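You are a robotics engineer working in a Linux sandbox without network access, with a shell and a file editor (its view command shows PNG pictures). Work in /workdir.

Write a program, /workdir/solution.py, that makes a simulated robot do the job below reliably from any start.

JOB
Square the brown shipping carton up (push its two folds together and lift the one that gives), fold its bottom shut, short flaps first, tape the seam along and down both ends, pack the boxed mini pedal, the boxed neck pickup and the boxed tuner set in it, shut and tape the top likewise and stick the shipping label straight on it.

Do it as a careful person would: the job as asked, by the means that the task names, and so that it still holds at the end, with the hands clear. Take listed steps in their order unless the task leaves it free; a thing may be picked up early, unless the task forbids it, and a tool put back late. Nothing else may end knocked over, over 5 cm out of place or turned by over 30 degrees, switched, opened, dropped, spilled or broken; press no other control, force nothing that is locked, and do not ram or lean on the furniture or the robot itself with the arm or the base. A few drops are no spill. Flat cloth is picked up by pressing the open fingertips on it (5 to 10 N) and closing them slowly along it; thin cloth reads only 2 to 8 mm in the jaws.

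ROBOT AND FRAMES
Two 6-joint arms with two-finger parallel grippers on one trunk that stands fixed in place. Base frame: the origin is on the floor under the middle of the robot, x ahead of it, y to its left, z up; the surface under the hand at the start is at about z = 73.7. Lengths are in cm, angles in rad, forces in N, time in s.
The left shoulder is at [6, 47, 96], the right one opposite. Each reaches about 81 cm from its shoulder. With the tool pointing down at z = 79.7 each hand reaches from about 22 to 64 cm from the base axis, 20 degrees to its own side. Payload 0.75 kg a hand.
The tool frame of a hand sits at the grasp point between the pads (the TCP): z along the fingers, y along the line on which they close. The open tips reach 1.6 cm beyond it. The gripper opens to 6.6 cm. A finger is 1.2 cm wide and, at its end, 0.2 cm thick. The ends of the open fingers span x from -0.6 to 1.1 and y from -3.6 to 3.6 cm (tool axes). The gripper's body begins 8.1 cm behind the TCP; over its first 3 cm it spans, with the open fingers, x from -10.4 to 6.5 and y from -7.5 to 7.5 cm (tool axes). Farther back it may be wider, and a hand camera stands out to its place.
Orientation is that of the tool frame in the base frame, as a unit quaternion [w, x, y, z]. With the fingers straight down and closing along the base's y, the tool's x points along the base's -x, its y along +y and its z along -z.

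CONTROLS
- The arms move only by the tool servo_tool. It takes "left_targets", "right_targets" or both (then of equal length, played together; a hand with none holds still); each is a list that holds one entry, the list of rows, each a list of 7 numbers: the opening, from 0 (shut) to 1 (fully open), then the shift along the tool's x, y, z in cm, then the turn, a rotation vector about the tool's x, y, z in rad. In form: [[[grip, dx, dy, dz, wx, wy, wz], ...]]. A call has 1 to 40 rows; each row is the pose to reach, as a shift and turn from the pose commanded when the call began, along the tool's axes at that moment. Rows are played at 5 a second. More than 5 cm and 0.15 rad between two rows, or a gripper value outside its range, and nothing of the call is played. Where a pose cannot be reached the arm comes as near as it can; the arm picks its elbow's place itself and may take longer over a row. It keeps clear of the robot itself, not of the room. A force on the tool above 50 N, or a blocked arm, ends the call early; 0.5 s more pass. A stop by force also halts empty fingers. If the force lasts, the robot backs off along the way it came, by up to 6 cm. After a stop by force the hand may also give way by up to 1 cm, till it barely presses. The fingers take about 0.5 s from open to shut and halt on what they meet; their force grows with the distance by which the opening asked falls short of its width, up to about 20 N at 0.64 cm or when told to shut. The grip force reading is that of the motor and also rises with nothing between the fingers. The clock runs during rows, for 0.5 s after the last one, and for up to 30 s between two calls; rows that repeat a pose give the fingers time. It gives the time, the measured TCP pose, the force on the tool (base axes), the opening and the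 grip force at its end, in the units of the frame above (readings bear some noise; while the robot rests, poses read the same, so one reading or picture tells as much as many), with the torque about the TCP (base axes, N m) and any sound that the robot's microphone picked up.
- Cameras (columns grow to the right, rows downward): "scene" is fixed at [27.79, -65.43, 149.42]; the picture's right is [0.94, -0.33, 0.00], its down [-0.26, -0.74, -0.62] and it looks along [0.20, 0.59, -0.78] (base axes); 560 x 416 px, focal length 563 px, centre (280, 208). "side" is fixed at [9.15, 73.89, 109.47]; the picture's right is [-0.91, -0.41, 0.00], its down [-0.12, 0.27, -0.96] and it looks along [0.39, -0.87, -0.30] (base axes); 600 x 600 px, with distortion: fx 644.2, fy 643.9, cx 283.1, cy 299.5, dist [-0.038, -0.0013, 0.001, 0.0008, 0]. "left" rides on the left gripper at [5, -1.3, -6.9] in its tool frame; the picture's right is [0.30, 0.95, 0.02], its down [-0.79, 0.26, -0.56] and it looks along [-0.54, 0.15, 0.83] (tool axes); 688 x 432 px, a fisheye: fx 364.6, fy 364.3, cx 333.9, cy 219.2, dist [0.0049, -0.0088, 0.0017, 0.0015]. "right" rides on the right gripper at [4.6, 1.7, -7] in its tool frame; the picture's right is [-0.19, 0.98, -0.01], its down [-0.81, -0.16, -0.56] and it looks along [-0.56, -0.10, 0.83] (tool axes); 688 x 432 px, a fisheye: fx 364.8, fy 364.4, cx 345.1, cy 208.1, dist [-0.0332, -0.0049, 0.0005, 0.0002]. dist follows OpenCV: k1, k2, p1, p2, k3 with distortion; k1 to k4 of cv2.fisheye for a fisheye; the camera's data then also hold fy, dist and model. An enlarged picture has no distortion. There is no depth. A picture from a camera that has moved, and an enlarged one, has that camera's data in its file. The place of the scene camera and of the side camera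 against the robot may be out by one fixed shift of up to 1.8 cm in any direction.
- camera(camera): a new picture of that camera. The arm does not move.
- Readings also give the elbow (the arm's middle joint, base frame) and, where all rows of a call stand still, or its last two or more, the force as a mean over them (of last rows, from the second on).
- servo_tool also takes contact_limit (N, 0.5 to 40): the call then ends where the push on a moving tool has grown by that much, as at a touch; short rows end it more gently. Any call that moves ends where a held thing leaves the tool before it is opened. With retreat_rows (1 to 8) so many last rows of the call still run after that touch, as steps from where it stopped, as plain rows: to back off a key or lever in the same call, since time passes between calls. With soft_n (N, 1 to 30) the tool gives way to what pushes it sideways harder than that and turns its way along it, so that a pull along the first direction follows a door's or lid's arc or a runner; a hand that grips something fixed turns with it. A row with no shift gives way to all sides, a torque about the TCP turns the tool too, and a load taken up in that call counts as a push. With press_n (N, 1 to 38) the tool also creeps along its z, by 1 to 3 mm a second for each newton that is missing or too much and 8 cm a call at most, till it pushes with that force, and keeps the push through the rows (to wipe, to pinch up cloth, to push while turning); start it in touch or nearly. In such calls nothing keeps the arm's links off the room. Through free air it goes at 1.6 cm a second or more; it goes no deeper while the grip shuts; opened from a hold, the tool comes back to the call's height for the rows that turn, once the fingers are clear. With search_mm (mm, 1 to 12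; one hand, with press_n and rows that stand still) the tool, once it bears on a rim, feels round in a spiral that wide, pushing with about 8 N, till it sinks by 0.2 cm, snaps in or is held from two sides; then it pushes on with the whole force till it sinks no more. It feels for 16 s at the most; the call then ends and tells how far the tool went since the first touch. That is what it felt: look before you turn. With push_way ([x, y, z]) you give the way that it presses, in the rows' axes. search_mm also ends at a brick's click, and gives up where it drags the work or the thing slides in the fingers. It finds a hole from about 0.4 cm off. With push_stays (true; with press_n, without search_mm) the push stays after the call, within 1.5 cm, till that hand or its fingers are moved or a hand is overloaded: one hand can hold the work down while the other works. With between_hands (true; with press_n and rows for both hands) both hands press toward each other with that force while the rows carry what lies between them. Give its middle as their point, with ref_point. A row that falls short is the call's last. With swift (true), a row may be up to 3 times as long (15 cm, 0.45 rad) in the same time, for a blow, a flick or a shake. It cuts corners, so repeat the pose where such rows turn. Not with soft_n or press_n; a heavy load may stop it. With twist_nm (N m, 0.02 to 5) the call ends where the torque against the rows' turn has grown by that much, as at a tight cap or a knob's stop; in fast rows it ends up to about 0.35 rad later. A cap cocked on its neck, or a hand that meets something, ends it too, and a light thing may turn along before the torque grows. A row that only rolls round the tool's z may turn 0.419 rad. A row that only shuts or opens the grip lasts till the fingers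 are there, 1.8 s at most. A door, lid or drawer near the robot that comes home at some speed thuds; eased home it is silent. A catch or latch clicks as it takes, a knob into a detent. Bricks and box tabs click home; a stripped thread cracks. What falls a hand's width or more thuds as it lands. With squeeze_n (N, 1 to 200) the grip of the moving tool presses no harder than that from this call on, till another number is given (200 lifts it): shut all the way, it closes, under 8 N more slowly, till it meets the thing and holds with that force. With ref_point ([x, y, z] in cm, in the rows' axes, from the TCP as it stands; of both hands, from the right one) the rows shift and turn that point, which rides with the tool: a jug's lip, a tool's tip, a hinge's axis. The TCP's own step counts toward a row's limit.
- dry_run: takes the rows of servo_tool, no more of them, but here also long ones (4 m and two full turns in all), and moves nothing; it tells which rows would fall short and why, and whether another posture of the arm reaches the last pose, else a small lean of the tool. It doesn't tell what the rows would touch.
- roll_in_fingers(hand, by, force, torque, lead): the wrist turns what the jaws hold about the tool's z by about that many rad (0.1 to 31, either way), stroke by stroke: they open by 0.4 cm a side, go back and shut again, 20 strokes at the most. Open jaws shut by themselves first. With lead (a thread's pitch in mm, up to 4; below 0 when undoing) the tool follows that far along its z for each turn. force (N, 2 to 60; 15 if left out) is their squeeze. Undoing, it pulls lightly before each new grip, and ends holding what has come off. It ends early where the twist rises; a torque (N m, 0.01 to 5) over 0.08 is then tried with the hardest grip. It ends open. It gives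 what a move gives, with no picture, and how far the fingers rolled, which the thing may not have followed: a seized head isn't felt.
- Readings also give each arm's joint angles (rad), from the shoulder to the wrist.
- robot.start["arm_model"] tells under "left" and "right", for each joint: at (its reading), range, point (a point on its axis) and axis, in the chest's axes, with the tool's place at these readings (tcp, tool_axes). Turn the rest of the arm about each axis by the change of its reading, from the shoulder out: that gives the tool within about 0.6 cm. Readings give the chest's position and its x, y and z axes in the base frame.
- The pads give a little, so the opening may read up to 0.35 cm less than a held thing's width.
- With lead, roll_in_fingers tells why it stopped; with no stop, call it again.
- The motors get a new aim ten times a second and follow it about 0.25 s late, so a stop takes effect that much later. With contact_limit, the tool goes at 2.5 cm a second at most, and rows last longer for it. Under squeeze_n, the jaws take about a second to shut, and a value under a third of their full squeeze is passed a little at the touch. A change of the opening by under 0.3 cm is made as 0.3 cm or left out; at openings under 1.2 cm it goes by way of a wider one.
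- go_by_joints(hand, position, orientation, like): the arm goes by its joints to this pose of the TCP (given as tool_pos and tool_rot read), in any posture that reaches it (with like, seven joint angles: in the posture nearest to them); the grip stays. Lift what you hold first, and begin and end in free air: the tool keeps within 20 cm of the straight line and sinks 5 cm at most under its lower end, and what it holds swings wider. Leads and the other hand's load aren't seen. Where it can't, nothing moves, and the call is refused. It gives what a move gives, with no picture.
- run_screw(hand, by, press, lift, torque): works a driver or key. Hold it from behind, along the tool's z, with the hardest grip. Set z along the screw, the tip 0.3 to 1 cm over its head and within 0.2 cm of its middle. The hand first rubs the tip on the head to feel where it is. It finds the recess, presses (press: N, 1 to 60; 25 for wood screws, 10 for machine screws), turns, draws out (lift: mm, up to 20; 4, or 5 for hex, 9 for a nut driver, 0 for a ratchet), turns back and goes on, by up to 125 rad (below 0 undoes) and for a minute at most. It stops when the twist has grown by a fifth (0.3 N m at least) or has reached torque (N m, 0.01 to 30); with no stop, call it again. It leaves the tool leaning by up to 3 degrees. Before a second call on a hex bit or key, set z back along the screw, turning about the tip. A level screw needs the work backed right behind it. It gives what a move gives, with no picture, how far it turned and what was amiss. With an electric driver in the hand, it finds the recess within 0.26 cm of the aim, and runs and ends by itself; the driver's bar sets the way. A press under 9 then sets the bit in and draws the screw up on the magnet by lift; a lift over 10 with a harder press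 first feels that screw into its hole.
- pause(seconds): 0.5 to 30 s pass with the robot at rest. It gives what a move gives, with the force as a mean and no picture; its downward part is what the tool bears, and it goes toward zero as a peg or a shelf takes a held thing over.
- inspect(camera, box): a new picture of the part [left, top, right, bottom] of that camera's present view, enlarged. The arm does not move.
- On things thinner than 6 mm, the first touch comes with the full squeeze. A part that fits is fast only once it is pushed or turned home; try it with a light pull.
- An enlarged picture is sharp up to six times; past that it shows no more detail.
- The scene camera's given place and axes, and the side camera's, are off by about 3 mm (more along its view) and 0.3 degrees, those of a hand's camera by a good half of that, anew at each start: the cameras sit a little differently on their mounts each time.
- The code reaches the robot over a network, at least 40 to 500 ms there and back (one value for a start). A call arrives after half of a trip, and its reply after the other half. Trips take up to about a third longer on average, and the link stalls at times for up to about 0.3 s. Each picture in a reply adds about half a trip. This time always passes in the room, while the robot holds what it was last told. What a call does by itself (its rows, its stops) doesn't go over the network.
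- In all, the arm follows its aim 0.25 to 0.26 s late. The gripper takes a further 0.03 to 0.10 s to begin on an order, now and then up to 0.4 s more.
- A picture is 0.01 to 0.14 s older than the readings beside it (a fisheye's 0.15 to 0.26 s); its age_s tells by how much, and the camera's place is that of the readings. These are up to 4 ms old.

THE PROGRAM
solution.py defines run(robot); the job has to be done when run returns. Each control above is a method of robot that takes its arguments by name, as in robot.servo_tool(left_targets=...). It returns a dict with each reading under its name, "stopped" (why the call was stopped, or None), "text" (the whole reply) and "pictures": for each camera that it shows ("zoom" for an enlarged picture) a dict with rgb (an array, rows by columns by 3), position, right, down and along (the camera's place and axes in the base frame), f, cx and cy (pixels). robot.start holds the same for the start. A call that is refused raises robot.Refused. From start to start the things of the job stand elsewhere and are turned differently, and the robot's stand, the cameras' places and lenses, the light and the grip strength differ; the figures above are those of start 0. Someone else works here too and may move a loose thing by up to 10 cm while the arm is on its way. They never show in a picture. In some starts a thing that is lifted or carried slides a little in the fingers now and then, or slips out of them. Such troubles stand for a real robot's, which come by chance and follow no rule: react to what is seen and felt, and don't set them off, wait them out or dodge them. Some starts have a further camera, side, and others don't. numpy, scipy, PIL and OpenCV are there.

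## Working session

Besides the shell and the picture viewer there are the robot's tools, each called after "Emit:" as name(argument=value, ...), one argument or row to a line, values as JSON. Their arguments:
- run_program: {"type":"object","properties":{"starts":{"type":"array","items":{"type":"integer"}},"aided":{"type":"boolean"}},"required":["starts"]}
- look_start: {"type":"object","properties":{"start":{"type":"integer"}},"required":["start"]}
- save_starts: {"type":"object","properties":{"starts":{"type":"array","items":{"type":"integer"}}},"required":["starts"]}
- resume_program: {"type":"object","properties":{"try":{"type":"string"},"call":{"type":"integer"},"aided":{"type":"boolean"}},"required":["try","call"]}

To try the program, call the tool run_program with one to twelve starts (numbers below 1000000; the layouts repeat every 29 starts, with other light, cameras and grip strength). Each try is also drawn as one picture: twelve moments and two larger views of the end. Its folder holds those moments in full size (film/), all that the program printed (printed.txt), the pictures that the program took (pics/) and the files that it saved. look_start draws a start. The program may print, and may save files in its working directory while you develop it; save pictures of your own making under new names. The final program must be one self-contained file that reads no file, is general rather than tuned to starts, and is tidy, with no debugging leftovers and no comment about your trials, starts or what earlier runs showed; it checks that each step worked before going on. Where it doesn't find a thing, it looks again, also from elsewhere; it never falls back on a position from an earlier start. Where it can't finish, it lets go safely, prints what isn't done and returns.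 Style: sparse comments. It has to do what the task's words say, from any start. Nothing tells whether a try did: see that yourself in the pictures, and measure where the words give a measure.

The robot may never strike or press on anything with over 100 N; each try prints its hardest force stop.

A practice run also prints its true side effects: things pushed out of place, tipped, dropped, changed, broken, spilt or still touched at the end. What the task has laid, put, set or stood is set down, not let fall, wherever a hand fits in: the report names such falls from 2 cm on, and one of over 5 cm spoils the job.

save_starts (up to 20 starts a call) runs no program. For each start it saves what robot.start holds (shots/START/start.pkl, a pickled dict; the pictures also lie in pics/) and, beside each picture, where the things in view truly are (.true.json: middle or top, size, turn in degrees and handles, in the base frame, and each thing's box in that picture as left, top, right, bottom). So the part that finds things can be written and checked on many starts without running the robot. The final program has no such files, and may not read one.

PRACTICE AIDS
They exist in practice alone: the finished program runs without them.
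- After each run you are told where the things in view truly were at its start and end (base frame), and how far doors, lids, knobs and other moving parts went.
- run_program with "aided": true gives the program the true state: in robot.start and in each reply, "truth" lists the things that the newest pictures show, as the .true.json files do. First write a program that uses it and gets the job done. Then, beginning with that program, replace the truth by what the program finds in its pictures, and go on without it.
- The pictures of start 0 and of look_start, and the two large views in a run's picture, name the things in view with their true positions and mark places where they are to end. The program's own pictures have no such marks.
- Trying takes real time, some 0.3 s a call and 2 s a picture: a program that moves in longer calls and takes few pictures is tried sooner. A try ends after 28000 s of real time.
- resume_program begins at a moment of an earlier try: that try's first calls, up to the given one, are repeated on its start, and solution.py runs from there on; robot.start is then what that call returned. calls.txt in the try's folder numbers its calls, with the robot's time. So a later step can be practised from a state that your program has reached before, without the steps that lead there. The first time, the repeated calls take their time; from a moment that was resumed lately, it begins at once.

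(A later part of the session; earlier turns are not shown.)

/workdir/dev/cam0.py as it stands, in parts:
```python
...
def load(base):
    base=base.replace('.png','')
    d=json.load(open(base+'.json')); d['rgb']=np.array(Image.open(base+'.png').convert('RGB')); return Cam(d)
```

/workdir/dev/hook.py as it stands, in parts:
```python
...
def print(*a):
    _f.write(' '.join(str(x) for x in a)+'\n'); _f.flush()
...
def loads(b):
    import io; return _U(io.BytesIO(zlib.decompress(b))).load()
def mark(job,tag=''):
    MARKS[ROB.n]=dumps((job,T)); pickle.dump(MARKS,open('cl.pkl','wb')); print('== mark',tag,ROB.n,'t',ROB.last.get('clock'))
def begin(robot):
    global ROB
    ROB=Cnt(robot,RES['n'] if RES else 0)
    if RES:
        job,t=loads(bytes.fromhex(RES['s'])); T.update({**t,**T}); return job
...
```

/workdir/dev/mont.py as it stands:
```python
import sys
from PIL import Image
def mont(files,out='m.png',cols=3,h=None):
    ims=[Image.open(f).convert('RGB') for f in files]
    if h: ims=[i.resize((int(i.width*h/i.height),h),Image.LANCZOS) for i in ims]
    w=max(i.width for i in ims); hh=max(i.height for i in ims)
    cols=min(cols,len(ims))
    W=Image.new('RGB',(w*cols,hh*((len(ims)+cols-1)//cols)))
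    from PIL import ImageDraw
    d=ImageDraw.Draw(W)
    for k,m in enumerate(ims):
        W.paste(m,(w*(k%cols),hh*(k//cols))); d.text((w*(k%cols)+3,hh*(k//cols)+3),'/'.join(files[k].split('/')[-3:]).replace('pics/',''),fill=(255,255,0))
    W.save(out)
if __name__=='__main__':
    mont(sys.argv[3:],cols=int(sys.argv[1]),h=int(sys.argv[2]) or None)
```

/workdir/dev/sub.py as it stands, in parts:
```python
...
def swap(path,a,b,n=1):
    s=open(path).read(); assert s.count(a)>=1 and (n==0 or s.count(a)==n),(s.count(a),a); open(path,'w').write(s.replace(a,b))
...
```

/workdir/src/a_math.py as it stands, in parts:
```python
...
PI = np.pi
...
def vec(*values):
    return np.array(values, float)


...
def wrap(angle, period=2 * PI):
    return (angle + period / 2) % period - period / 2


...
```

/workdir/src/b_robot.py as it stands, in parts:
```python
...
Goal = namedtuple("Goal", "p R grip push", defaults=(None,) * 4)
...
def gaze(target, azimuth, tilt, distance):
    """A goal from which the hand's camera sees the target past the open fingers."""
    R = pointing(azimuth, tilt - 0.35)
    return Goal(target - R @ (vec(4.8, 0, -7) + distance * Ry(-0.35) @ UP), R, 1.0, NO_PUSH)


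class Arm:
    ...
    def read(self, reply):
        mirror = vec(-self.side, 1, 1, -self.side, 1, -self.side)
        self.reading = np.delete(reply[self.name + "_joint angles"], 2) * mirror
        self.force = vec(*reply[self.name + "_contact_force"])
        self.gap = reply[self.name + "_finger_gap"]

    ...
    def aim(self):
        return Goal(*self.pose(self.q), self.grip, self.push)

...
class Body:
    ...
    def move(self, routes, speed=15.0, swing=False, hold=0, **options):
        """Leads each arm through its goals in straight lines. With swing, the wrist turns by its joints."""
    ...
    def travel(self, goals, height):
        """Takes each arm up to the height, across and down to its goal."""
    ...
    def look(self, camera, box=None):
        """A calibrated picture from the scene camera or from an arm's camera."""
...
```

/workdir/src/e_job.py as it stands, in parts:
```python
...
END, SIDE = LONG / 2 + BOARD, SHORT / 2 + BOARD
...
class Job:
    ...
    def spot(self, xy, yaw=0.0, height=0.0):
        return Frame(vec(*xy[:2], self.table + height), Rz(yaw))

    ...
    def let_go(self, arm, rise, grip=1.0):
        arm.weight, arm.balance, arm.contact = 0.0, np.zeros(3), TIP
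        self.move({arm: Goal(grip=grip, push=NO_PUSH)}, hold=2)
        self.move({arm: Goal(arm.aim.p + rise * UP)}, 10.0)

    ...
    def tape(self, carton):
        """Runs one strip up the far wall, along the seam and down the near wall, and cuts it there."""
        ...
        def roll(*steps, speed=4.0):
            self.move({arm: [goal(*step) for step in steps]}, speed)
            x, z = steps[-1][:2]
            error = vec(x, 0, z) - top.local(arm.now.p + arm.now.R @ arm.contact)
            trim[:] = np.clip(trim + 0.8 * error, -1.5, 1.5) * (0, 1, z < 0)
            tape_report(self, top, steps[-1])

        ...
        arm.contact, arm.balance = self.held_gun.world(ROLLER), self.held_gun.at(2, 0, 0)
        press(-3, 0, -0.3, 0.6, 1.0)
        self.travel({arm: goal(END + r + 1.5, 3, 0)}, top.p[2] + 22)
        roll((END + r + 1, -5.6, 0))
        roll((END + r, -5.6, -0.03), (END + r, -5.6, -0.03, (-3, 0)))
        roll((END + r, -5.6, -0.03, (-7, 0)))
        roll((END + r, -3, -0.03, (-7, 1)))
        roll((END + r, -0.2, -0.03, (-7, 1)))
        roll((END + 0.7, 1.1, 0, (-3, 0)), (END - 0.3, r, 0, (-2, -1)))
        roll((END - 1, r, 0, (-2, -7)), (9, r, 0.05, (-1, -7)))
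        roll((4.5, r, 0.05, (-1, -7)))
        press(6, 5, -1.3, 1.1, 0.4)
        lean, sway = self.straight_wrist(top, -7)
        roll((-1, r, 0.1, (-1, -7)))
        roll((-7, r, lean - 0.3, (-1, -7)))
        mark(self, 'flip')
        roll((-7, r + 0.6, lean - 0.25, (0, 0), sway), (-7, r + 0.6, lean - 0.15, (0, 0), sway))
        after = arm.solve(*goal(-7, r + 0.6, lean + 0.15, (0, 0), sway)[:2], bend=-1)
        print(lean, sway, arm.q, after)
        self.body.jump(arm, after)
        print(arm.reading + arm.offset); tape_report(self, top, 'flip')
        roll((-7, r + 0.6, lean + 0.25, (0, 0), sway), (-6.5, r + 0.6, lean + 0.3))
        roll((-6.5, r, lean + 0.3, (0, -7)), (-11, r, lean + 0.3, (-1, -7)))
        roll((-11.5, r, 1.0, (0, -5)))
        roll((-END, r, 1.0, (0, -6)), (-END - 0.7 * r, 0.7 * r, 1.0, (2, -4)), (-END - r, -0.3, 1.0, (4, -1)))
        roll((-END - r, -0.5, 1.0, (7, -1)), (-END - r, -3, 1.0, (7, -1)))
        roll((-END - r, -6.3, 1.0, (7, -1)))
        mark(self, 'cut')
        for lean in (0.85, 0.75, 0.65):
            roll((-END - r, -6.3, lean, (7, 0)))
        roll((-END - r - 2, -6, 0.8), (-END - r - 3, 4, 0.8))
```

```bash
cd /workdir && cat src/c_view.py dev/hook.py dev/e.py mk.py out.sh tail.sh dev/sub.py dev/env.py
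```

```text
# ---------------------------------------------------------------- pictures and calibration

class View:
    """One picture with the place and the lens of its camera."""

    def __init__(self, picture, arm):
        self.rgb, self.arm = picture["rgb"], arm
        u, _, vt = np.linalg.svd(np.array([picture["right"], picture["down"], picture["along"]], float).T)
        self.told = np.array(picture["position"], float), u @ vt
        self.focal = vec(picture["f"], picture.get("fy", picture["f"]))
        self.centre = vec(picture["cx"], picture["cy"]) - 0.5
        self.fisheye = np.array(picture["dist"], float) if picture.get("model") == "fisheye" else None
        if arm:
            self.reading = arm.reading.copy()

    def place(self, scene_error):
        p, R = self.told
        error = scene_error
        if self.arm:
            told_p, told_R = self.arm.links(self.reading)[2:]
            true_p, true_R = self.arm.pose(self.reading + self.arm.offset)
            p, R, error = true_p + true_R @ told_R.T @ (p - told_p), true_R @ told_R.T @ R, self.arm.mount
        self.p, self.R = p + R @ error[:3], R @ rot(error[3:])

    def stretch(self, angle):
        k, a2 = self.fisheye, angle * angle
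        return 1 + a2 * (k[0] + a2 * (k[1] + a2 * (k[2] + a2 * k[3])))

    def project(self, points):
        d = (points - self.p) @ self.R
        if self.fisheye is None:
            scale = 1 / np.maximum(d[..., 2], 1e-3)
        else:
            r = np.hypot(d[..., 0], d[..., 1]) + 1e-9
            angle = np.minimum(np.arctan2(r, d[..., 2]), 1.5)
            scale = angle * self.stretch(angle) / r
        return d[..., :2] * scale[..., None] * self.focal + self.centre

    def rays(self, pixels):
        xy = (pixels - self.centre) / self.focal
        r = norm(xy) + 1e-9
        angle = np.arctan(r)
        if self.fisheye is not None:
            for _ in range(10):
                angle = r / self.stretch(angle)
        return np.concatenate([xy * (np.sin(angle) / r)[..., None], np.cos(angle)[..., None]], -1) @ self.R.T

    def shows(self, pixels):
        height, width = self.rgb.shape[:2]
        inside = (pixels > 3).all(-1) & (pixels < [width - 4, height - 4]).all(-1)
        return inside if self.fisheye is None else inside & (norm(pixels - self.centre) < 340)

    def sample(self, points, image=None):
        """The picture's values at a grid of points in the room, and which of them it shows."""
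        pixels = self.project(points).astype(np.float32)
        return cv2.remap(self.rgb if image is None else image, pixels, None, cv2.INTER_LINEAR), self.shows(pixels)


def level_grid(xs, ys, z):
    x, y = np.meshgrid(xs, ys, indexing="ij")
    return np.stack([x, y, np.full_like(x, z)], -1)


def matched_rays(views, z):
    """Pairs of rays from different pictures to the same feature of the bench."""
    grid = level_grid(np.arange(18, 85, 0.1), np.arange(-70, 70, 0.1), z)
    sift, found = cv2.SIFT_create(1800, contrastThreshold=0.015), []
    for view in views:
        grey, shown = view.sample(grid, cv2.cvtColor(view.rgb, cv2.COLOR_RGB2GRAY))
        keys, codes = sift.detectAndCompute(grey, shown.astype(np.uint8))
        places = grid[0, 0] + 0.1 * np.array([(k.pt[1], k.pt[0], 0) for k in keys]).reshape(-1, 3)
        found.append((places, codes, unit(places - view.p) @ view.R))
    pairs = []
    for i, (places_i, codes_i, rays_i) in enumerate(found):
        for j, (places_j, codes_j, rays_j) in enumerate(found[:i]):
            if min(len(places_i), len(places_j)) < 10 or norm(views[i].p - views[j].p) < 4:
                continue
            good = [a for a, b in cv2.BFMatcher().knnMatch(codes_i, codes_j, 2)
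                    if a.distance < 0.72 * b.distance and norm(places_i[a.queryIdx] - places_j[a.trainIdx]) < 12]
            if len(good) > 5:
                pairs += [(i, j, rays_i[m.queryIdx], rays_j[m.trainIdx]) for m in good[::1 + len(good) // 80]]
    if len(pairs) < 200:
        raise Failed("the cameras could not be calibrated")
    return [np.array(column) for column in zip(*pairs)]


def calibrate(body, views, z):
    """Bundle adjustment: finds the arms' joint offsets and the cameras' true places."""
    first, second, rays_a, rays_b = matched_rays(views, z)
    arm_spread = [0.012, 0.008, 0.008, 0.05, 0.04, 0.04] + [0.8] * 3 + [0.12] * 3 + [0.002] * 3
    spread = np.r_[arm_spread * 2, [1.0] * 3, [0.004] * 3, ([0.04] * 3 + [0.002] * 3) * len(views)]

    def cameras(x):
        for arm, e in zip(body.arms, x[:30].reshape(2, 15)):
            arm.q = arm.q + e[:6] - arm.offset
            arm.offset, arm.shift, arm.mount = e[:6], e[6:9], e[9:]
        body.scene_error = x[30:36]
        for view, e in zip(views, x[36:].reshape(-1, 6)):
            view.place(body.scene_error)
            if view.arm:
                view.p, view.R = view.p + e[:3], rot(e[3:]) @ view.R
        return np.array([v.p for v in views]), np.array([v.R for v in views])

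    def misses(a, b, base):
        return (np.cross(a, b) * base).sum(1) / np.hypot(norm(np.cross(a, base)), norm(np.cross(b, base))) / 0.002

    def tool_errors():
        usual = [arm.solve(vec(40, 12 * arm.side, 85), DOWN) for arm in body.arms]
        return sum(arm.pose(q)[0] - arm.links(q - arm.offset)[2] for arm, q in zip(body.arms, usual)) / 0.2

    x, index = np.zeros(len(spread)), np.arange(len(first))[:, None]
    for turn in range(18):
        ps, Rs = cameras(x)
        anchor = tool_errors()
        chain, anchor_slope = np.eye(6 * len(views), len(x), 36), np.zeros((3, len(x)))
        chain[np.repeat([v.arm is None for v in views], 6)] = 0
        for k in range(36):
            moved_p, moved_R = cameras(x + 1e-5 * np.eye(len(x))[k])
            chain[:, k] = np.c_[moved_p - ps, rotvec(moved_R @ Rs.transpose(0, 2, 1))].ravel() / 1e-5
            anchor_slope[:, k] = (tool_errors() - anchor) / 1e-5
        a, b = np.einsum("nij,nj->ni", Rs[first], rays_a), np.einsum("nij,nj->ni", Rs[second], rays_b)
        base = ps[first] - ps[second]
        miss, slope = misses(a, b, base), np.zeros((len(a), len(views), 6))
        for k, e in enumerate(1e-5 * np.eye(3)):
            shifted = misses(a, b, base + e) - miss
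            slope[index, np.c_[first, second], k] = np.c_[shifted, -shifted]
            slope[index, np.c_[first, second], k + 3] = np.c_[misses(a + np.cross(e, a), b, base) - miss,
                                                              misses(a, b + np.cross(e, b), base) - miss]
        slope = slope.reshape(len(a), -1) @ chain / 1e-5
        weight = (1 + (miss / max(1.5, 30 * 0.7**turn))**2)**-2
        x = x - np.linalg.solve((slope.T * weight) @ slope + anchor_slope.T @ anchor_slope + np.diag(spread**-2.0),
                                slope.T @ (weight * miss) + anchor_slope.T @ anchor + x / spread**2)
    cameras(x)
    return np.mean(np.abs(miss) < 1.5)


import pickle, zlib, time, builtins, traceback
np.set_printoptions(precision=2,suppress=True,linewidth=200)
_f=open('out.txt','w')
def print(*a):
    _f.write(' '.join(str(x) for x in a)+'\n'); _f.flush()
T={}; MARKS={}
class Cnt:
    def __init__(s,r,n): s._r=r; s.n=n; s.Refused=r.Refused; s.start=r.start; s.last=r.start; s.see(r.start)
    def see(s,r):
        for t in r.get('truth',[]): T[t['name'].replace('brown shipping carton ','')]=t
    def __getattr__(s,k):
        f=getattr(s._r,k)
        def g(**kw):
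            s.n+=1
            try: r=f(**kw)
            except s.Refused as e: print('  REFUSED',k,str(e)[:200]); raise
            s.see(r)
            if 'clock' in r and 'left_tool_pos' in r:
                s.last=r
                extra=[l[:170] for l in r['text'].split('\n') if not l.startswith(('left_','right_','clock','chest','left joints','right joints','stops so far','stopped','heard: rip'))]
                if extra: print('  !',s.n,extra)
                if r['stopped']: print('  STOP',s.n,r['stopped'][:110])
            return r
        return g
_between=Arm.between; _clip=[0]
def between(s,a,b,u,swing):
    if u==1:
        d=s.shortfall(b.p,b.R,s.bend)
        if d>.3 and _clip[0]!=ROB.n: _clip[0]=ROB.n; print('  CLIP',ROB.n,s.name,round(d,1),s.solve(b.p,b.R,s.bend))
        assert d<7
    return _between(s,a,b,u,swing)
Arm.between=between
class _P(pickle.Pickler):
    def persistent_id(s,o):
        if o is ROB: return 'ROB'
        if isinstance(o,type) and globals().get(o.__name__) is o and o.__module__==Arm.__module__: return o.__name__
class _U(pickle.Unpickler):
    def persistent_load(s,k): return globals().get(k)
def dumps(o):
    import io; f=io.BytesIO(); _P(f).dump(o); return zlib.compress(f.getvalue(),1)
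def loads(b):
    import io; return _U(io.BytesIO(zlib.decompress(b))).load()
def mark(job,tag=''):
    MARKS[ROB.n]=dumps((job,T)); pickle.dump(MARKS,open('cl.pkl','wb')); print('== mark',tag,ROB.n,'t',ROB.last.get('clock'))
def begin(robot):
    global ROB
    ROB=Cnt(robot,RES['n'] if RES else 0)
    if RES:
        job,t=loads(bytes.fromhex(RES['s'])); T.update({**t,**T}); return job
def ctruth(tag=''):
    c=T.get('brown shipping carton',{})
    print(tag,'carton',c.get('centre'),c.get('yaw'),c.get('tilt'),' '.join(''.join(w[0] for w in n.split())+'=%g'%round(t['now']) for n,t in sorted(T.items()) if abs(t.get('now',0))>1.9 and n not in('back wall','right wall')))
def ef(b): return ' '.join(f"{a.name[0]} lag={a.lag.round(1)} F={a.force.round()}" for a in b.arms)
def t_table(): return T['brown shipping carton']['foot_top_z'][0] if 'boxed mini pedal' not in T else T['boxed mini pedal']['foot_top_z'][0]
def t_flat(z):
    c=T['brown shipping carton']; return Frame(vec(*c['centre'][:2],z),Rz(rad(c['yaw']+90)))
def t_stand(z):
    f,k,l,r=[vec(*T[n]['centre']) for n in('brown shipping carton','back wall','left wall','right wall')]
    return Frame(vec(*((f+k)/2)[:2],z),Rz(np.arctan2(*(r-l)[1::-1])))
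def t_gun(ref):
    g=T['red tape gun']; c=vec(*g['centre']); u=unit(vec(-9.35,-1.8,0)); w=unit(vec(*g['handles'][0])-c)
    R=rot(np.arange(0,6.283,.003)[:,None]*w)@rot(unit(np.cross(u,w)+1e-9)*np.arccos(np.clip(u@w,-1,1)))
    e=(np.degrees(np.arccos(np.clip(R[:,2,2],-1,1)))-g['tilt'])**2+wrap(np.degrees(np.arctan2(R[:,1,0],R[:,0,0]))-g['yaw'],360)**2*(1-R[:,2,0]**2)+.002*np.degrees(norm(rotvec(R.transpose(0,2,1)@ref)))**2
    return Frame(c,R[e.argmin()])
DATA=[]
def record(j,kind,views):
    pickle.dump(dumps(dict(kind=kind,views=views,T=T,table=j.table,rim=j.rim,n=ROB.n)),open('d_%03d_%s.pkl'%(ROB.n,kind),'wb'))
def t_box(n,z):
    t=T['boxed '+n]; return Frame(vec(*t['centre']),Rz(rad(t['yaw'])))
def d_first(j):
    j.table=z=t_table(); j.carton=t_flat(z); j.boxes={n:t_box(n,z) for n in BOXES}
    t=T['shipping label']; j.label=Frame(vec(*t['centre']),Rz(rad(t['yaw']+90))); j.gun=t_gun(np.eye(3)); record(j,'survey',j.views); j.views=None
def d_box(j,n):
    f=j.boxes[n]; az=np.arctan2(*(f.p-j.left.shoulder)[1::-1])
    j.travel({j.left:gaze(f.p,az,.3+max(0,norm(f.p-j.left.shoulder)-60)*.04,24)},j.table+14); j.move({j.left:Goal()},hold=1); record(j,'box',[j.look(j.left)])
    j.boxes[n]=t_box(n,j.table); return j.boxes[n]
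def d_flat(j):
    c=j.carton; j.travel(j.both(lambda s:gaze(c.at(0,-8.5+10*s,0),-s*1.2,.45,32)),j.table+14); j.move({j.left:Goal()},hold=1); record(j,'flat',[j.look(a) for a in j.arms])
    j.carton=t_flat(j.table); return j.carton
def d_carton(j,kind):
    h=9 if kind=='lying' else j.rim-3
    j.travel(j.both(lambda s:gaze(vec(*j.carton.p[:2],j.table+h),-s*1.1,.7,40)),j.table+h+14); j.move({j.left:Goal()},hold=1); record(j,kind,[j.look(a) for a in (*j.arms,'scene')])
    j.carton=t_flat(j.table) if kind=='lying' else t_stand(j.table); ctruth(kind); return j.carton
Job.see_box=d_box; Job.see_flat=d_flat; Job.see_carton=d_carton
Job.clutter=lambda j,f,s: max(0,f.p[1]-27)*.3
Job.opened=lambda j: (print('opened?',T['left wall']['now'],norm(j.left.tip-j.right.tip)),T['left wall']['now']>15)[1]
Job.check_flaps=lambda j: (ctruth('long'),print(ef(j.body)))
def d_gun(j):
    g=j.gun; j.travel({j.right:gaze(g.p,g.yaw*.5,.15,30)},j.table+26); j.move({j.right:Goal()},hold=1); record(j,'gun',[j.look(j.right),j.look('scene')]); return t_gun(g.R)
def d_held(j):
    record(j,'held',[j.look(j.right)]+([j.look('scene'),j.look(j.left)] if MORE[0] else [])); n=j.right.now; g=t_gun(n.R@DOWN@Ry(.3)); j.held_gun=Frame((g.p-n.p)@n.R,n.R.T@g.R)
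MORE=[0]
def tape_report(j,top,s):
    logcmd(j); record(j,'tape',[j.look(j.left),j.look(j.right)]); n=j.right.now; g=t_gun(n.R@DOWN@Ry(.3)); c=T['brown shipping carton']
    print(ROB.n,s if isinstance(s,str) else np.round(s[:3],2),'at',top.local(g.world(ROLLER)).round(1),'slip',np.degrees(rotvec((n.R@DOWN@Ry(.3)).T@g.R)).round(),'read',top.local(n.p+n.R@j.right.contact).round(1),'dq',(100*(j.right.q-j.right.reading-j.right.offset)).round().astype(int),c['centre'],c['yaw'],c['tilt'],[round(T[k+(' bottom' if j.rim>15 else ' top')+' flap']['now']) for k in('front','back')],j.body.heard.replace('heard: ','')); j.body.heard=''
LOG=[]; _cmd=Arm.command
def logcmd(j):
    a=j.right; r=ROB.last; ax,pt,p,R=a.links(a.reading); b=Arm('right'); q=b.solve(*a.sent,bend=a.bend)
    LOG.append((q-a.reading,np.cross(ax,p-pt)@vec(*r['right_contact_force'])+ax@vec(*r['right_moment'])*100)); pickle.dump(LOG,open('log.pkl','wb'))
Job.see_gun=d_gun; Job.see_held_gun=d_held
def trace(j):
    f=Body.play
    def play(s,*a,**k):
        r=f(s,*a,**k); c=T['brown shipping carton']
        if TR[0]: print(ROB.n,c['centre'],c['yaw'],c['tilt'],' '.join(''.join(w[0] for w in n.split())+'=%g'%round(t['now']) for n,t in sorted(T.items()) if abs(t.get('now',0))>4 and n not in('back wall','right wall')),*[a.lag.round(1) for a in s.arms])
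        return r
    Body.play=play
TR=[1]
def run(robot):
  try:
    j=begin(robot); c=j.carton
    j.tape(j.spot(c.p,wrap(c.yaw,PI))); mark(j,'tape')
    j.let_go(j.left,12); j.move({j.right:Goal(j.right.aim.p+vec(0,-8,10))}); print(j.body.heard); j.look('scene')
    j.travel({j.left:gaze(vec(32,-4,j.table+17),-.9,.8,25)},100); j.look(j.left)
    j.travel({j.left:gaze(vec(50,-8,j.table+17),-2.1,1.1,35)},100); j.look(j.left)
  except Exception: print(traceback.format_exc()[-300:])
import sys,pickle,glob,os
res=None
src=''.join(open(f).read() for f in sorted(glob.glob('src/*.py')))
if sys.argv[1:]==['final']: open('solution.py','w').write(src.rstrip()+'\n'); sys.exit()
if len(sys.argv)>2:
    a=sys.argv[1]; d=glob.glob('runs/%03d_*'%int(a) if a.isdigit() else 'runs/'+a)[0]; n=int(sys.argv[2])
    cl=pickle.load(open(d+'/cl.pkl','rb')); res={'n':n,'s':cl[n].hex()}
open('solution.py','w').write('RES=%r\n'%res+src+open('dev/hook.py').read()+open('dev/e.py').read())
#!/bin/bash
D=$(ls -d runs/* | tail -1); N=$(basename $D | cut -d_ -f1)
for d in runs/${N}_*; do echo "# $d"; cut -c1-${2:-170} $d/out.txt | head -${1:-45}; done
#!/bin/bash
# usage: tail.sh n cols height
D=$(ls -d runs/* | tail -1); python3 dev/mont.py $2 $3 $(ls $D/pics/*.png | tail -$1)
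import re,sys
def replace(path,name,new):
    s=open(path).read()
    m=re.search(r'^( *)(@\w+\n *)?(def|class) '+name+r'\b.*\n',s,re.M); ind=len(m.group(1))
    e=re.compile(r'^ {0,%d}\S'%ind,re.M).search(s,m.end()); end=e.start() if e else len(s)
    s=s[:m.start()]+(new.strip('\n')+('\n\n' if ind else '\n\n\n') if new else '')+s[end:]
    open(path,'w').write(s)
def swap(path,a,b,n=1):
    s=open(path).read(); assert s.count(a)>=1 and (n==0 or s.count(a)==n),(s.count(a),a); open(path,'w').write(s.replace(a,b))
J='src/e_job.py'; B='src/b_robot.py'; C='src/c_view.py'; D='src/d_see.py'; H='dev/hook.py'; A='src/a_math.py'
import glob,sys,os,json
RES=None; ROB=object()
for _n in sorted(glob.glob('src/*.py')): exec(compile(open(_n).read(),_n,'exec'))
exec(open('dev/hook.py').read().replace("_f=open('out.txt','w')\ndef print","def _print").replace('Arm.between=between',''))
```

```bash
cd /workdir && cut -c1-200 runs/059_*/out.txt | head -40; ls runs | tail -12; nproc; free -g | head -2
```

```text
176 [14.61 -5.6   0.  ] at [14.7  0.3 -6.2] slip [-5. 14. -1.] read [14.6  0.1 -6.1] dq [ 0 -2  1  0 -1  0] [38.1, -14.7, 87.6] -15.0 90 [90, 90] 
179 [13.61 -5.6  -0.03] at [13.5  0.1 -5.9] slip [-4. 14. -1.] read [13.4 -0.2 -5.9] dq [ 0 -1  1  1 -1 -1] [38.1, -14.7, 87.6] -15.0 90 [90, 90] 
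182 [13.61 -5.6  -0.03] at [13.6  0.7 -6. ] slip [-4. 14.  3.] read [12.1  0.7 -5.6] dq [-2 -1  0  1 -1 -2] [38.1, -14.7, 87.6] -15.0 90 [90, 90] 
185 [13.61 -3.   -0.03] at [13.6  0.4 -3.5] slip [-5. 14.  4.] read [12.1  0.3 -3.1] dq [-3 -2  1  1  0 -2] [38.1, -14.7, 87.6] -15.0 90 [90, 90] rip
188 [13.61 -0.2  -0.03] at [13.6  0.5 -0.3] slip [-2. 15.  3.] read [12.   0.1  0. ] dq [-3 -1  0  1  0 -3] [38.1, -14.7, 87.6] -15.0 90 [90, 90] rip
191 [12.06  1.25  0.  ] at [12.5 -0.2  0.9] slip [-4. 15.  3.] read [11.2 -0.4  1.3] dq [-1 -2  1  1 -1 -3] [38.1, -14.7, 87.6] -15.0 90 [90, 90] rip
194 [9.   1.25 0.05] at [13.4 -2.1 -0.9] slip [-5. 15.  3.] read [12.  -2.4 -0.7] dq [ 3 -3  0  2  0  7] [38.1, -14.7, 87.6] -15.0 90 [90, 90] 
197 [4.5  1.25 0.05] at [13.6 -1.2 -0.5] slip [-4. 15. 10.] read [ 9.8 -1.2 -0.6] dq [ 5 -3  0  3  0 13] [38.1, -14.7, 87.6] -15.0 90 [90, 90] 
203 [-1.    1.25  0.1 ] at [ 3.9  0.2 -0.8] slip [-5. 15.  4.] read [ 2.2  0.1 -0.5] dq [ 3 -3  0  2  0  9] [29.4, -11.2, 87.6] -12.0 90 [90, 90] 
206 [-7.    1.25  0.  ] at [ 3.8  0.2 -0.6] slip [-4. 17. 12.] read [-1.  -0.5 -0.4] dq [ 6 -3  0  3  1 14] [29.4, -11.2, 87.6] -12.0 90 [90, 90] 
== mark flip 206 t 381.9
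209 [-7.    1.85  0.15] at [-6.6 -0.6  1.3] slip [-7.  7.  0.] read [-6.8  1.7  2.1] dq [ 1  0  1 -4 -1  4] [29.4, -11.2, 87.6] -12.0 90 [90, 90] rip
0.3004193479586236 -0.21480543000262314 [ 0.9  -0.17  1.96  1.13  0.21  1.8 ] [ 1.18 -0.25  2.13  1.26 -0.23  1.49]
[ 1.18 -0.25  2.12  1.24 -0.22  1.51]
212 flip at [-6.8 -1.9  1.3] slip [-7.  8.  0.] read [-7.   0.4  2.2] dq [ 0  0  1  1  0 -2] [29.4, -11.2, 87.6] -12.0 90 [90, 90] 
215 [-6.5   1.85  0.6 ] at [-6.5 -2.   1.5] slip [-5.  8.  0.] read [-6.8  0.2  1.7] dq [ 0  0  0  1  0 -2] [29.4, -11.2, 87.6] -12.0 90 [90, 90] 
218 [-11.     1.25   0.6 ] at [-10.2  -2.1   1.2] slip [-4.  8.  1.] read [-10.8  -0.    1.1] dq [ 0 -1  0  0  0  1] [29.4, -11.2, 87.6] -12.0 90 [90, 90] 
221 [-11.5    1.25   1.  ] at [-10.9  -2.2   1.1] slip [-5.  8.  2.] read [-11.5   0.    0.9] dq [ 0  0  0  0 -1 -1] [29.4, -11.2, 87.6] -12.0 90 [90, 90] 
224 [-13.61  -0.3    1.  ] at [-11.2  -2.6   1. ] slip [-5.  8.  1.] read [-11.7  -0.4   0.9] dq [3 0 0 1 0 5] [29.4, -11.2, 87.6] -12.0 90 [90, 90] 
227 [-13.61  -3.     1.  ] at [-8.5 -2.8  1.1] slip [-5.  7.  4.] read [-9.3 -0.3  0. ] dq [ 5  1  1  3  1 19] [29.4, -11.2, 87.6] -12.0 90 [90, 90] 
230 [-13.61  -6.3    1.  ] at [-7.  -3.1  1.2] slip [-5.  6. 14.] read [-9.1 -0.2 -3.3] dq [ 4  1  0  2  2 22] [29.4, -11.2, 87.6] -12.0 90 [90, 90] 
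== mark cut 230 t 410.0
233 [-13.61  -6.3    0.85] at [-5.6 -2.8  1. ] slip [-5.  6. 14.] read [-8.4  0.1 -3.2] dq [ 4  1  1  3  2 22] [29.4, -11.2, 87.6] -12.0 90 [90, 90] 
236 [-13.61  -6.3    0.75] at [-4.6 -2.9  1.2] slip [-5.  5. 15.] read [-7.9  0.2 -3.1] dq [ 5  2  1  4  2 22] [29.4, -11.2, 87.6] -12.0 90 [90, 90] 
239 [-13.61  -6.3    0.65] at [-3.5 -3.2  1.2] slip [-6.  5. 15.] read [-7.3 -0.  -3. ] dq [ 4  2  1  5  2 24] [29.4, -11.2, 87.6] -12.0 90 [90, 90] 
  ! 240 ['heard: snap']
242 [-16.61   4.     0.8 ] at [-16.6  -1.6   1.5] slip [-4.  8. -1.] read [-16.7   0.5   2. ] dq [ 0 -1  0  0  0 -1] [29.4, -11.2, 87.6] -12.0 90 [90, 90] snap
== mark tape 242 t 424.2

  CLIP 248 left 10.1 [-0.36  0.97  0.31 -0.79  1.89  1.49]
^^^^^^^^^^^^^^^^^^^^^^^^^^^^^^^^^^^
  File "solution.py", line 294, in move
    qs = {a: [a.between(here[a], there[a], u, swing) for u in us] for a in routes}
              ~~~~~~~~~^^^^^^^^^^^^^^^^^^^^^^^^^^^^^
  File "solution.py", line 932, in between
    assert d<7
           ^^^
AssertionError

052_start0
053_start0
054_start2
055_start2
056_start14
056_start16
056_start17
056_start2
056_start7
057_start14
058_start14
059_start14
2
               total        used        free      shared  buff/cache   available
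Mem:               3           0           3           0           0           3
```

```bash
cd /workdir && python3 - <<'E'
exec(open('dev/sub.py').read())
swap(J,"""        roll((END + 0.7, 1.1, 0, (-3, 0)), (END - 0.3, r, 0, (-2, -1)))
        roll((END - 1, r, 0, (-2, -7)), (9, r, 0.05, (-1, -7)))
        roll((4.5, r, 0.05, (-1, -7)))
""","""        roll((END + 1, r + 0.3, 0, (-7, 0)), speed=2.0)
        roll((END - 2.5, r, 0, (-2, -7)))
        roll((3.5, r, 0.05, (-1, -7)))
""")
swap(J,"""        roll((-END, r, 1.0, (0, -6)), (-END - 0.7 * r, 0.7 * r, 1.0, (2, -4)), (-END - r, -0.3, 1.0, (4, -1)))
        roll((-END - r, -0.5, 1.0, (7, -1)), (-END - r, -3, 1.0, (7, -1)))
""","""        mark(self, 'corner')
        roll((-END - 0.6, r, 1.0, (-1, -6)), (-END - r - 0.8, 0.6, 1.0, (-1, -3)))
        roll((-END - r - 0.8, -0.6, 1.0, (0, -1)))
        roll((-END - r, -0.6, 1.0, (7, -1)))
        roll((-END - r, -3, 1.0, (7, -1)))
""")
E
cat > dev/e.py <<'E'
def run(robot):
  try:
    j=begin(robot); c=j.carton
    j.tape(j.spot(c.p,wrap(c.yaw,PI))); mark(j,'tape')
    j.let_go(j.left,12); j.move({j.right:Goal(j.right.aim.p+vec(0,-8,10))}); print(j.body.heard); j.look('scene')
    j.travel({j.left:gaze(vec(32,-4,j.table+17),-.9,.8,25)},100); j.look(j.left)
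    j.travel({j.left:gaze(vec(44,-6,j.table+17),-1.2,.6,25)},100); j.look(j.left)
  except Exception: print(traceback.format_exc()[-300:])
E
python3 mk.py 58 168
```

```text
(no output)
```

Emit:
resume_program(
  try="058_start14",
  call=168,
  aided=true,
)

```text
start 14: the program ran to its end; ended at 446 s after 88 calls; force stops 0; side effects: ship gun is still touched; picture: runs/060_start14/film.png
truly, at the start (base frame, cm): brown shipping carton middle [44.8, -11.0, 74.2], turned -71.0 degrees; boxed mini pedal middle [30.3, 27.1, 76.1], turned 102.0 degrees; brown shipping carton inside top [40.6, -12.4, 82.8], turned -71.0 degrees; boxed neck pickup middle [41.3, 17.6, 75.8], turned -89.0 degrees; boxed tuner set middle [31.8, 7.5, 75.9], turned -101.0 degrees; shipping label middle [51.9, 20.9, 81.5], turned -85.0 degrees; brown shipping carton left bottom flap middle [35.2, -10.5, 74.9], turned to 0.0 degrees (shut 90.0, open 0.0); brown shipping carton front bottom flap middle [35.9, -14.0, 74.2], turned to 0.0 degrees (shut 90.0, open 0.0); brown shipping carton left wall middle [43.7, -7.7, 74.9], turned to 2.0 degrees (shut 90.0, open 0.0); brown shipping carton back bottom flap middle [41.3, -30.1, 75.2], turned to 0.0 degrees (shut 90.0, open 0.0); label feeder middle [54.5, 21.2, 77.7], turned -85.0 degrees; brown shipping carton back wall middle [50.2, -27.1, 75.2], turned to 178.0 degrees (shut 90.0, open 0.0); brown shipping carton left top flap middle [52.2, -4.8, 74.9], turned to 0.0 degrees (shut 90.0, open 0.0); brown shipping carton right bottom flap middle [42.8, -33.3, 74.5], turned to -0.0 degrees (shut 90.0, open 0.0); brown shipping carton front top flap middle [53.7, -8.0, 74.2], turned to 0.0 degrees (shut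 90.0, open 0.0); power plug middle [38.9, 39.2, 74.6], turned -126.0 degrees
truly, at the end (base frame, cm): brown shipping carton middle [38.8, -15.9, 87.6], turned -12.0 degrees; boxed mini pedal middle [30.3, 27.1, 76.1], turned 102.0 degrees; brown shipping carton inside top [40.6, -7.4, 92.1], turned -12.0 degrees; boxed neck pickup middle [40.3, 26.1, 75.8], turned -90.0 degrees; boxed tuner set middle [40.4, 35.8, 76.4], turned 0.0 degrees; shipping label middle [51.9, 20.9, 81.5], turned -85.0 degrees; red tape gun middle [17.7, -9.1, 119.5], turned -17.0 degrees; brown shipping carton back bottom flap middle [42.1, -3.2, 92.7], turned to 90.3 degrees (shut 90.0, open 0.0); brown shipping carton left bottom flap middle [33.2, -6.0, 92.3], turned to 90.4 degrees (shut 90.0, open 0.0); brown shipping carton back wall middle [43.0, 1.0, 87.6], turned to 92.3 degrees (shut 90.0, open 0.0); brown shipping carton right bottom flap middle [48.6, -8.9, 92.3], turned to 90.0 degrees (shut 90.0, open 0.0); brown shipping carton front bottom flap middle [39.7, -11.6, 92.7], turned to 90.2 degrees (shut 90.0, open 0.0); brown shipping carton left wall middle [29.0, -4.9, 87.6], turned to 87.7 degrees (shut 90.0, open 0.0); brown shipping carton right wall middle [52.8, -10.0, 87.6], turned to 87.7 degrees (shut 90.0, open 0.0); brown shipping carton back top flap middle [43.0, 0.9, 78.3], turned to 0.6 degrees (shut 90.0, open 0.0); brown shipping carton left top flap middle [29.0, -4.9, 78.7], turned to 0.0 degrees (shut 90.0, open 0.0)
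truly, parts that move: brown shipping carton left bottom flap turns from 90 (shut) to 0 (open) degrees: 0 at the start, 0 to 90.4 on the way, 90.4 at the end; brown shipping carton front bottom flap turns from 90 (shut) to 0 (open) degrees: 0 at the start, 0 to 90.3 on the way, 90.2 at the end; brown shipping carton left wall turns from 90 (shut) to 0 (open) degrees: 2 at the start, 2 to 87.7 on the way, 87.7 at the end; brown shipping carton back bottom flap turns from 90 (shut) to 0 (open) degrees: 0 at the start, 0 to 90.3 on the way, 90.3 at the end; brown shipping carton back wall turns from 90 (shut) to 0 (open) degrees: 178 at the start, 92.3 to 178 on the way, 92.3 at the end; brown shipping carton left top flap turns from 90 (shut) to 0 (open) degrees: 0 at the start, 0 to 0 on the way, 0 at the end; brown shipping carton right bottom flap turns from 90 (shut) to 0 (open) degrees: -0 at the start, -0 to 90 on the way, 90 at the end; brown shipping carton front top flap turns from 90 (shut) to 0 (open) degrees: 0 at the start, -1.2 to 2.2 on the way, 1.1 at the end
```

```bash
cd /workdir && ./out.sh 50 200; ./tail.sh 3 3 400
```

```text
# runs/060_start14
176 [14.61 -5.6   0.  ] at [14.9  0.5 -6.4] slip [-0. 14. -1.] read [14.8  0.  -6.3] dq [ 0 -2  0 -1  0  1] [38.1, -14.7, 87.6] -15.0 90 [90, 90] 
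179 [13.61 -5.6  -0.03] at [13.6  0.6 -5.7] slip [-1. 15. -1.] read [13.5 -0.  -5.6] dq [ 0 -1  1  1 -1 -1] [38.1, -14.7, 87.6] -15.0 90 [90, 90] 
182 [13.61 -5.6  -0.03] at [13.5  0.6 -5.8] slip [-7. 14.  3.] read [12.1  0.7 -5.5] dq [-2 -1  1  1 -1 -3] [38.1, -14.7, 87.6] -15.0 90 [90, 90] 
185 [13.61 -3.   -0.03] at [13.6  0.6 -3.5] slip [-5. 15.  3.] read [12.1  0.3 -3.2] dq [-3 -1  0  1  0 -2] [38.1, -14.7, 87.6] -15.0 90 [90, 90] rip
188 [13.61 -0.2  -0.03] at [13.6  0.5 -0.7] slip [-2. 15.  3.] read [12.1  0.1 -0.3] dq [-3 -1  0  1  0 -2] [38.1, -14.7, 87.6] -15.0 90 [90, 90] rip
191 [13.36  1.55  0.  ] at [9.9 1.6 1.5] slip [-3. 15.  3.] read [8.5 1.3 1.9] dq [ -6  -1   0  -1  -2 -10] [38.1, -14.7, 87.6] -15.0 90 [90, 90] rip
194 [9.86 1.25 0.  ] at [ 9.6 -0.3  1.1] slip [-4. 14.  3.] read [ 8.2 -0.4  1.5] dq [-2  0  0 -1  0 -4] [38.1, -14.7, 87.6] -15.0 90 [90, 90] rip
197 [3.5  1.25 0.05] at [ 5.1 -0.7  1.1] slip [-1. 15.  3.] read [ 3.6 -1.   1.4] dq [0 0 1 0 0 0] [38.1, -14.7, 87.6] -15.0 90 [90, 90] 
203 [-1.    1.25  0.1 ] at [ 0.2 -0.2  1.1] slip [-4. 14.  3.] read [-1.  -0.1  1.3] dq [ 0  0  0 -2  0  2] [38.0, -14.9, 87.6] -15.0 90 [90, 90] riprip
206 [-7.    1.25  0.  ] at [-5.6 -0.3  1.1] slip [-6. 14.  3.] read [-6.9 -0.1  1.4] dq [0 0 0 0 0 0] [38.0, -14.9, 87.6] -15.0 90 [90, 90] rip
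== mark flip 206 t 382.0
209 [-7.    1.85  0.15] at [-5.6 -0.3  1.6] slip [-4. 14.  3.] read [-7.  -0.1  1.8] dq [ 0 -1  0  0  0 -1] [38.0, -14.9, 87.6] -15.0 90 [90, 90] 
0.3004193479586236 -0.21480543000262314 [ 0.88 -0.22  2.01  1.17  0.23  1.75] [ 1.18 -0.26  2.13  1.26 -0.23  1.49]
[ 1.18 -0.25  2.13  1.24 -0.22  1.51]
212 flip at [-6.  -0.1  1.7] slip [-5. 14.  3.] read [-7.2  0.1  1.7] dq [ 0 -1  0  1 -1 -2] [38.0, -14.9, 87.6] -15.0 90 [90, 90] 
215 [-6.5   1.85  0.6 ] at [-5.6 -0.2  2.1] slip [-5. 14.  3.] read [-6.7 -0.1  1.7] dq [ 0  0  0 -1  0 -1] [38.0, -14.9, 87.6] -15.0 90 [90, 90] 
218 [-11.     1.25   0.6 ] at [-10.1   0.    1.1] slip [-3. 14.  3.] read [-11.3   0.1   0.7] dq [ 0 -1  0  0 -1  0] [38.0, -14.9, 87.6] -15.0 90 [90, 90] rip
221 [-11.5    1.25   1.  ] at [-11.   -0.3   1. ] slip [-4. 13.  3.] read [-11.9  -0.1   0.4] dq [ 0  0  0 -1 -1 -2] [38.0, -14.9, 87.6] -15.0 90 [90, 90] rip
== mark corner 221 t 400.6
224 [-14.41   0.6    1.  ] at [-15.4   0.4  -1. ] slip [-3. 14. -1.] read [-15.5   0.2  -0.8] dq [ 0  0  0 -1 -1 -6] [38.0, -14.9, 87.6] -15.0 90 [90, 90] 
227 [-14.41  -0.6    1.  ] at [-14.8   0.2  -1.4] slip [-3. 14. -1.] read [-14.8  -0.   -1. ] dq [ 0  0  0 -1 -1 -2] [38.0, -14.9, 87.6] -15.0 90 [90, 90] 
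230 [-13.61  -0.6    1.  ] at [-13.7  -0.2  -1.7] slip [-3. 14. -3.] read [-13.4  -0.3  -0.9] dq [ 1 -1  0 -1  0 -1] [38.1, -14.9, 87.6] -15.0 90 [90, 90] rip
233 [-13.61  -3.     1.  ] at [-13.4  -0.1  -3.6] slip [-3. 14. -3.] read [-12.9  -0.1  -2.7] dq [ 2  0  0 -1  0  0] [38.7, -15.6, 87.6] -12.0 90 [90, 90] rip
236 [-13.61  -6.3    1.  ] at [-13.4  -0.   -7.1] slip [-3. 14. -4.] read [-13.   -0.1  -6.1] dq [ 2  0  0 -1 -1  1] [38.7, -15.6, 87.6] -12.0 90 [90, 90] rip
== mark cut 236 t 414.4
239 [-13.61  -6.3    0.85] at [-13.3  -0.1  -7.4] slip [-2. 12. -4.] read [-12.7   0.1  -6.5] dq [ 2  0  0  0  0 -1] [38.7, -15.6, 87.6] -12.0 90 [90, 90] 
  ! 240 ['heard: snap']
242 [-13.61  -6.3    0.75] at [-13.3  -0.2  -7. ] slip [-2. 13. -4.] read [-12.6  -0.2  -6.2] dq [ 2  0 -1  0  0  1] [38.8, -15.7, 87.7] -12.0 90 [90, 90] snap
245 [-13.61  -6.3    0.65] at [-13.8   0.4  -6.4] slip [-2. 13. -4.] read [-12.9   0.4  -5.6] dq [1 0 1 0 0 3] [38.8, -15.8, 87.6] -12.0 90 [90, 90] 
248 [-16.61   4.     0.8 ] at [-17.5  -0.2   2.2] slip [-2. 13. -4.] read [-16.8  -0.    3.1] dq [ 0  0 -1  0 -1 -2] [38.8, -15.9, 87.6] -12.0 90 [90, 90] 
== mark tape 248 t 428.7
```

View /workdir/m.png

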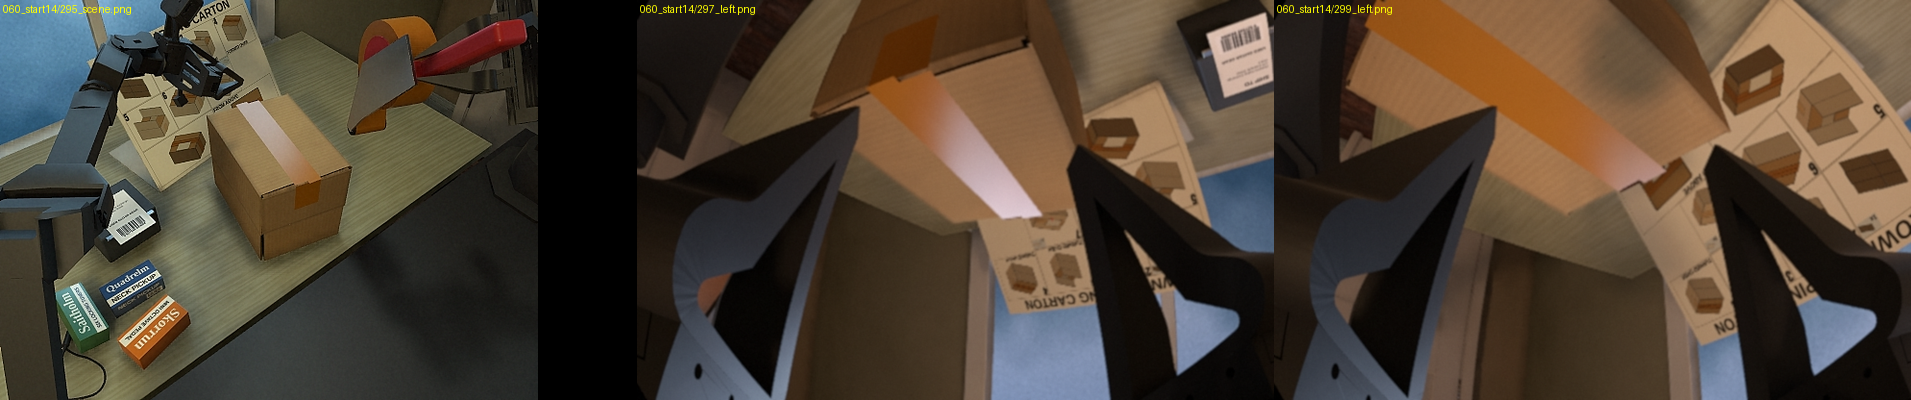

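```bash
cd /workdir && ls runs/060_start14/film | tail -4; python3 - <<'E'
from PIL import Image
im=Image.open('runs/060_start14/film.png'); print(im.size)
w,h=im.size
im.crop((0,int(h*0.55),w,h)).resize((w*3//4,int(h*.45*3/4))).save('m.png')
E
```

```text
08_432s.png
09_436s.png
10_436s.png
11_446s.png
(1280, 1000)
```

View /workdir/m.png

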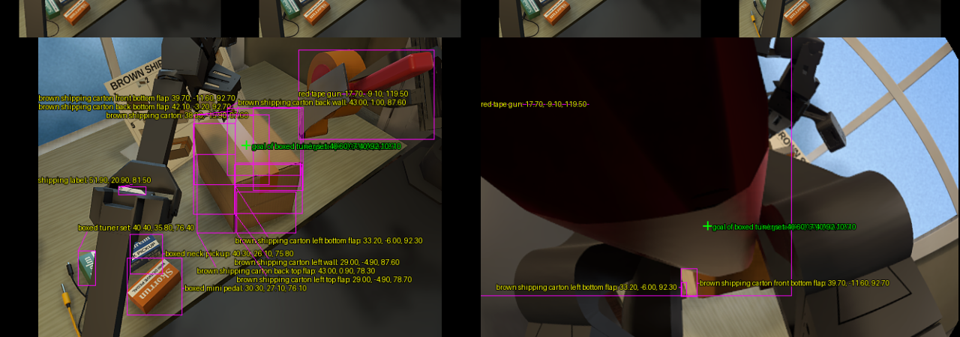

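```bash
cd /workdir && python3 - <<'E'
exec(open('dev/env.py').read())
cl=pickle.load(open('runs/060_start14/cl.pkl','rb'))
j,t=loads(cl[248])
print(list(t))
print(t['brown shipping carton']); print(t['inside']); print(t['shipping label'])
from PIL import Image
a=Image.open('runs/060_start14/pics/295_scene.png').crop((190,70,400,290)).resize((630,660),Image.BICUBIC)
b=Image.open('runs/060_start14/pics/297_left.png').crop((160,0,490,260)).resize((838,660),Image.BICUBIC)
m=Image.new('RGB',(1468,660)); m.paste(a,(0,0)); m.paste(b,(630,0)); m.resize((1100,495)).save('m.png')
E
```

```text
['brown shipping carton', 'boxed mini pedal', 'boxed neck pickup', 'boxed tuner set', 'shipping label', 'red tape gun', 'back bottom flap', 'front bottom flap', 'left bottom flap', 'right bottom flap', 'right wall', 'back wall', 'left wall', 'front top flap', 'right top flap', 'leaflet', 'inside', 'left top flap', 'power plug', 'power lead', 'patch plug', 'patch lead', 'label feeder', 'back top flap']
{'name': 'brown shipping carton', 'centre': [38.8, -15.9, 87.6], 'size': [24.0, 10.1, 0.4], 'yaw': -12.0, 'tilt': 90, 'foot_top_z': [82.6, 92.7]}
{'name': 'brown shipping carton inside', 'top': [40.3, -6.5, 92.1], 'size': [22.8, 15.8], 'yaw': -15.0}
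{'name': 'shipping label', 'centre': [51.9, 20.9, 81.5], 'size': [7.6, 11.4, 0.0], 'yaw': -85.0, 'tilt': 0, 'foot_top_z': [81.4, 81.6]}
```

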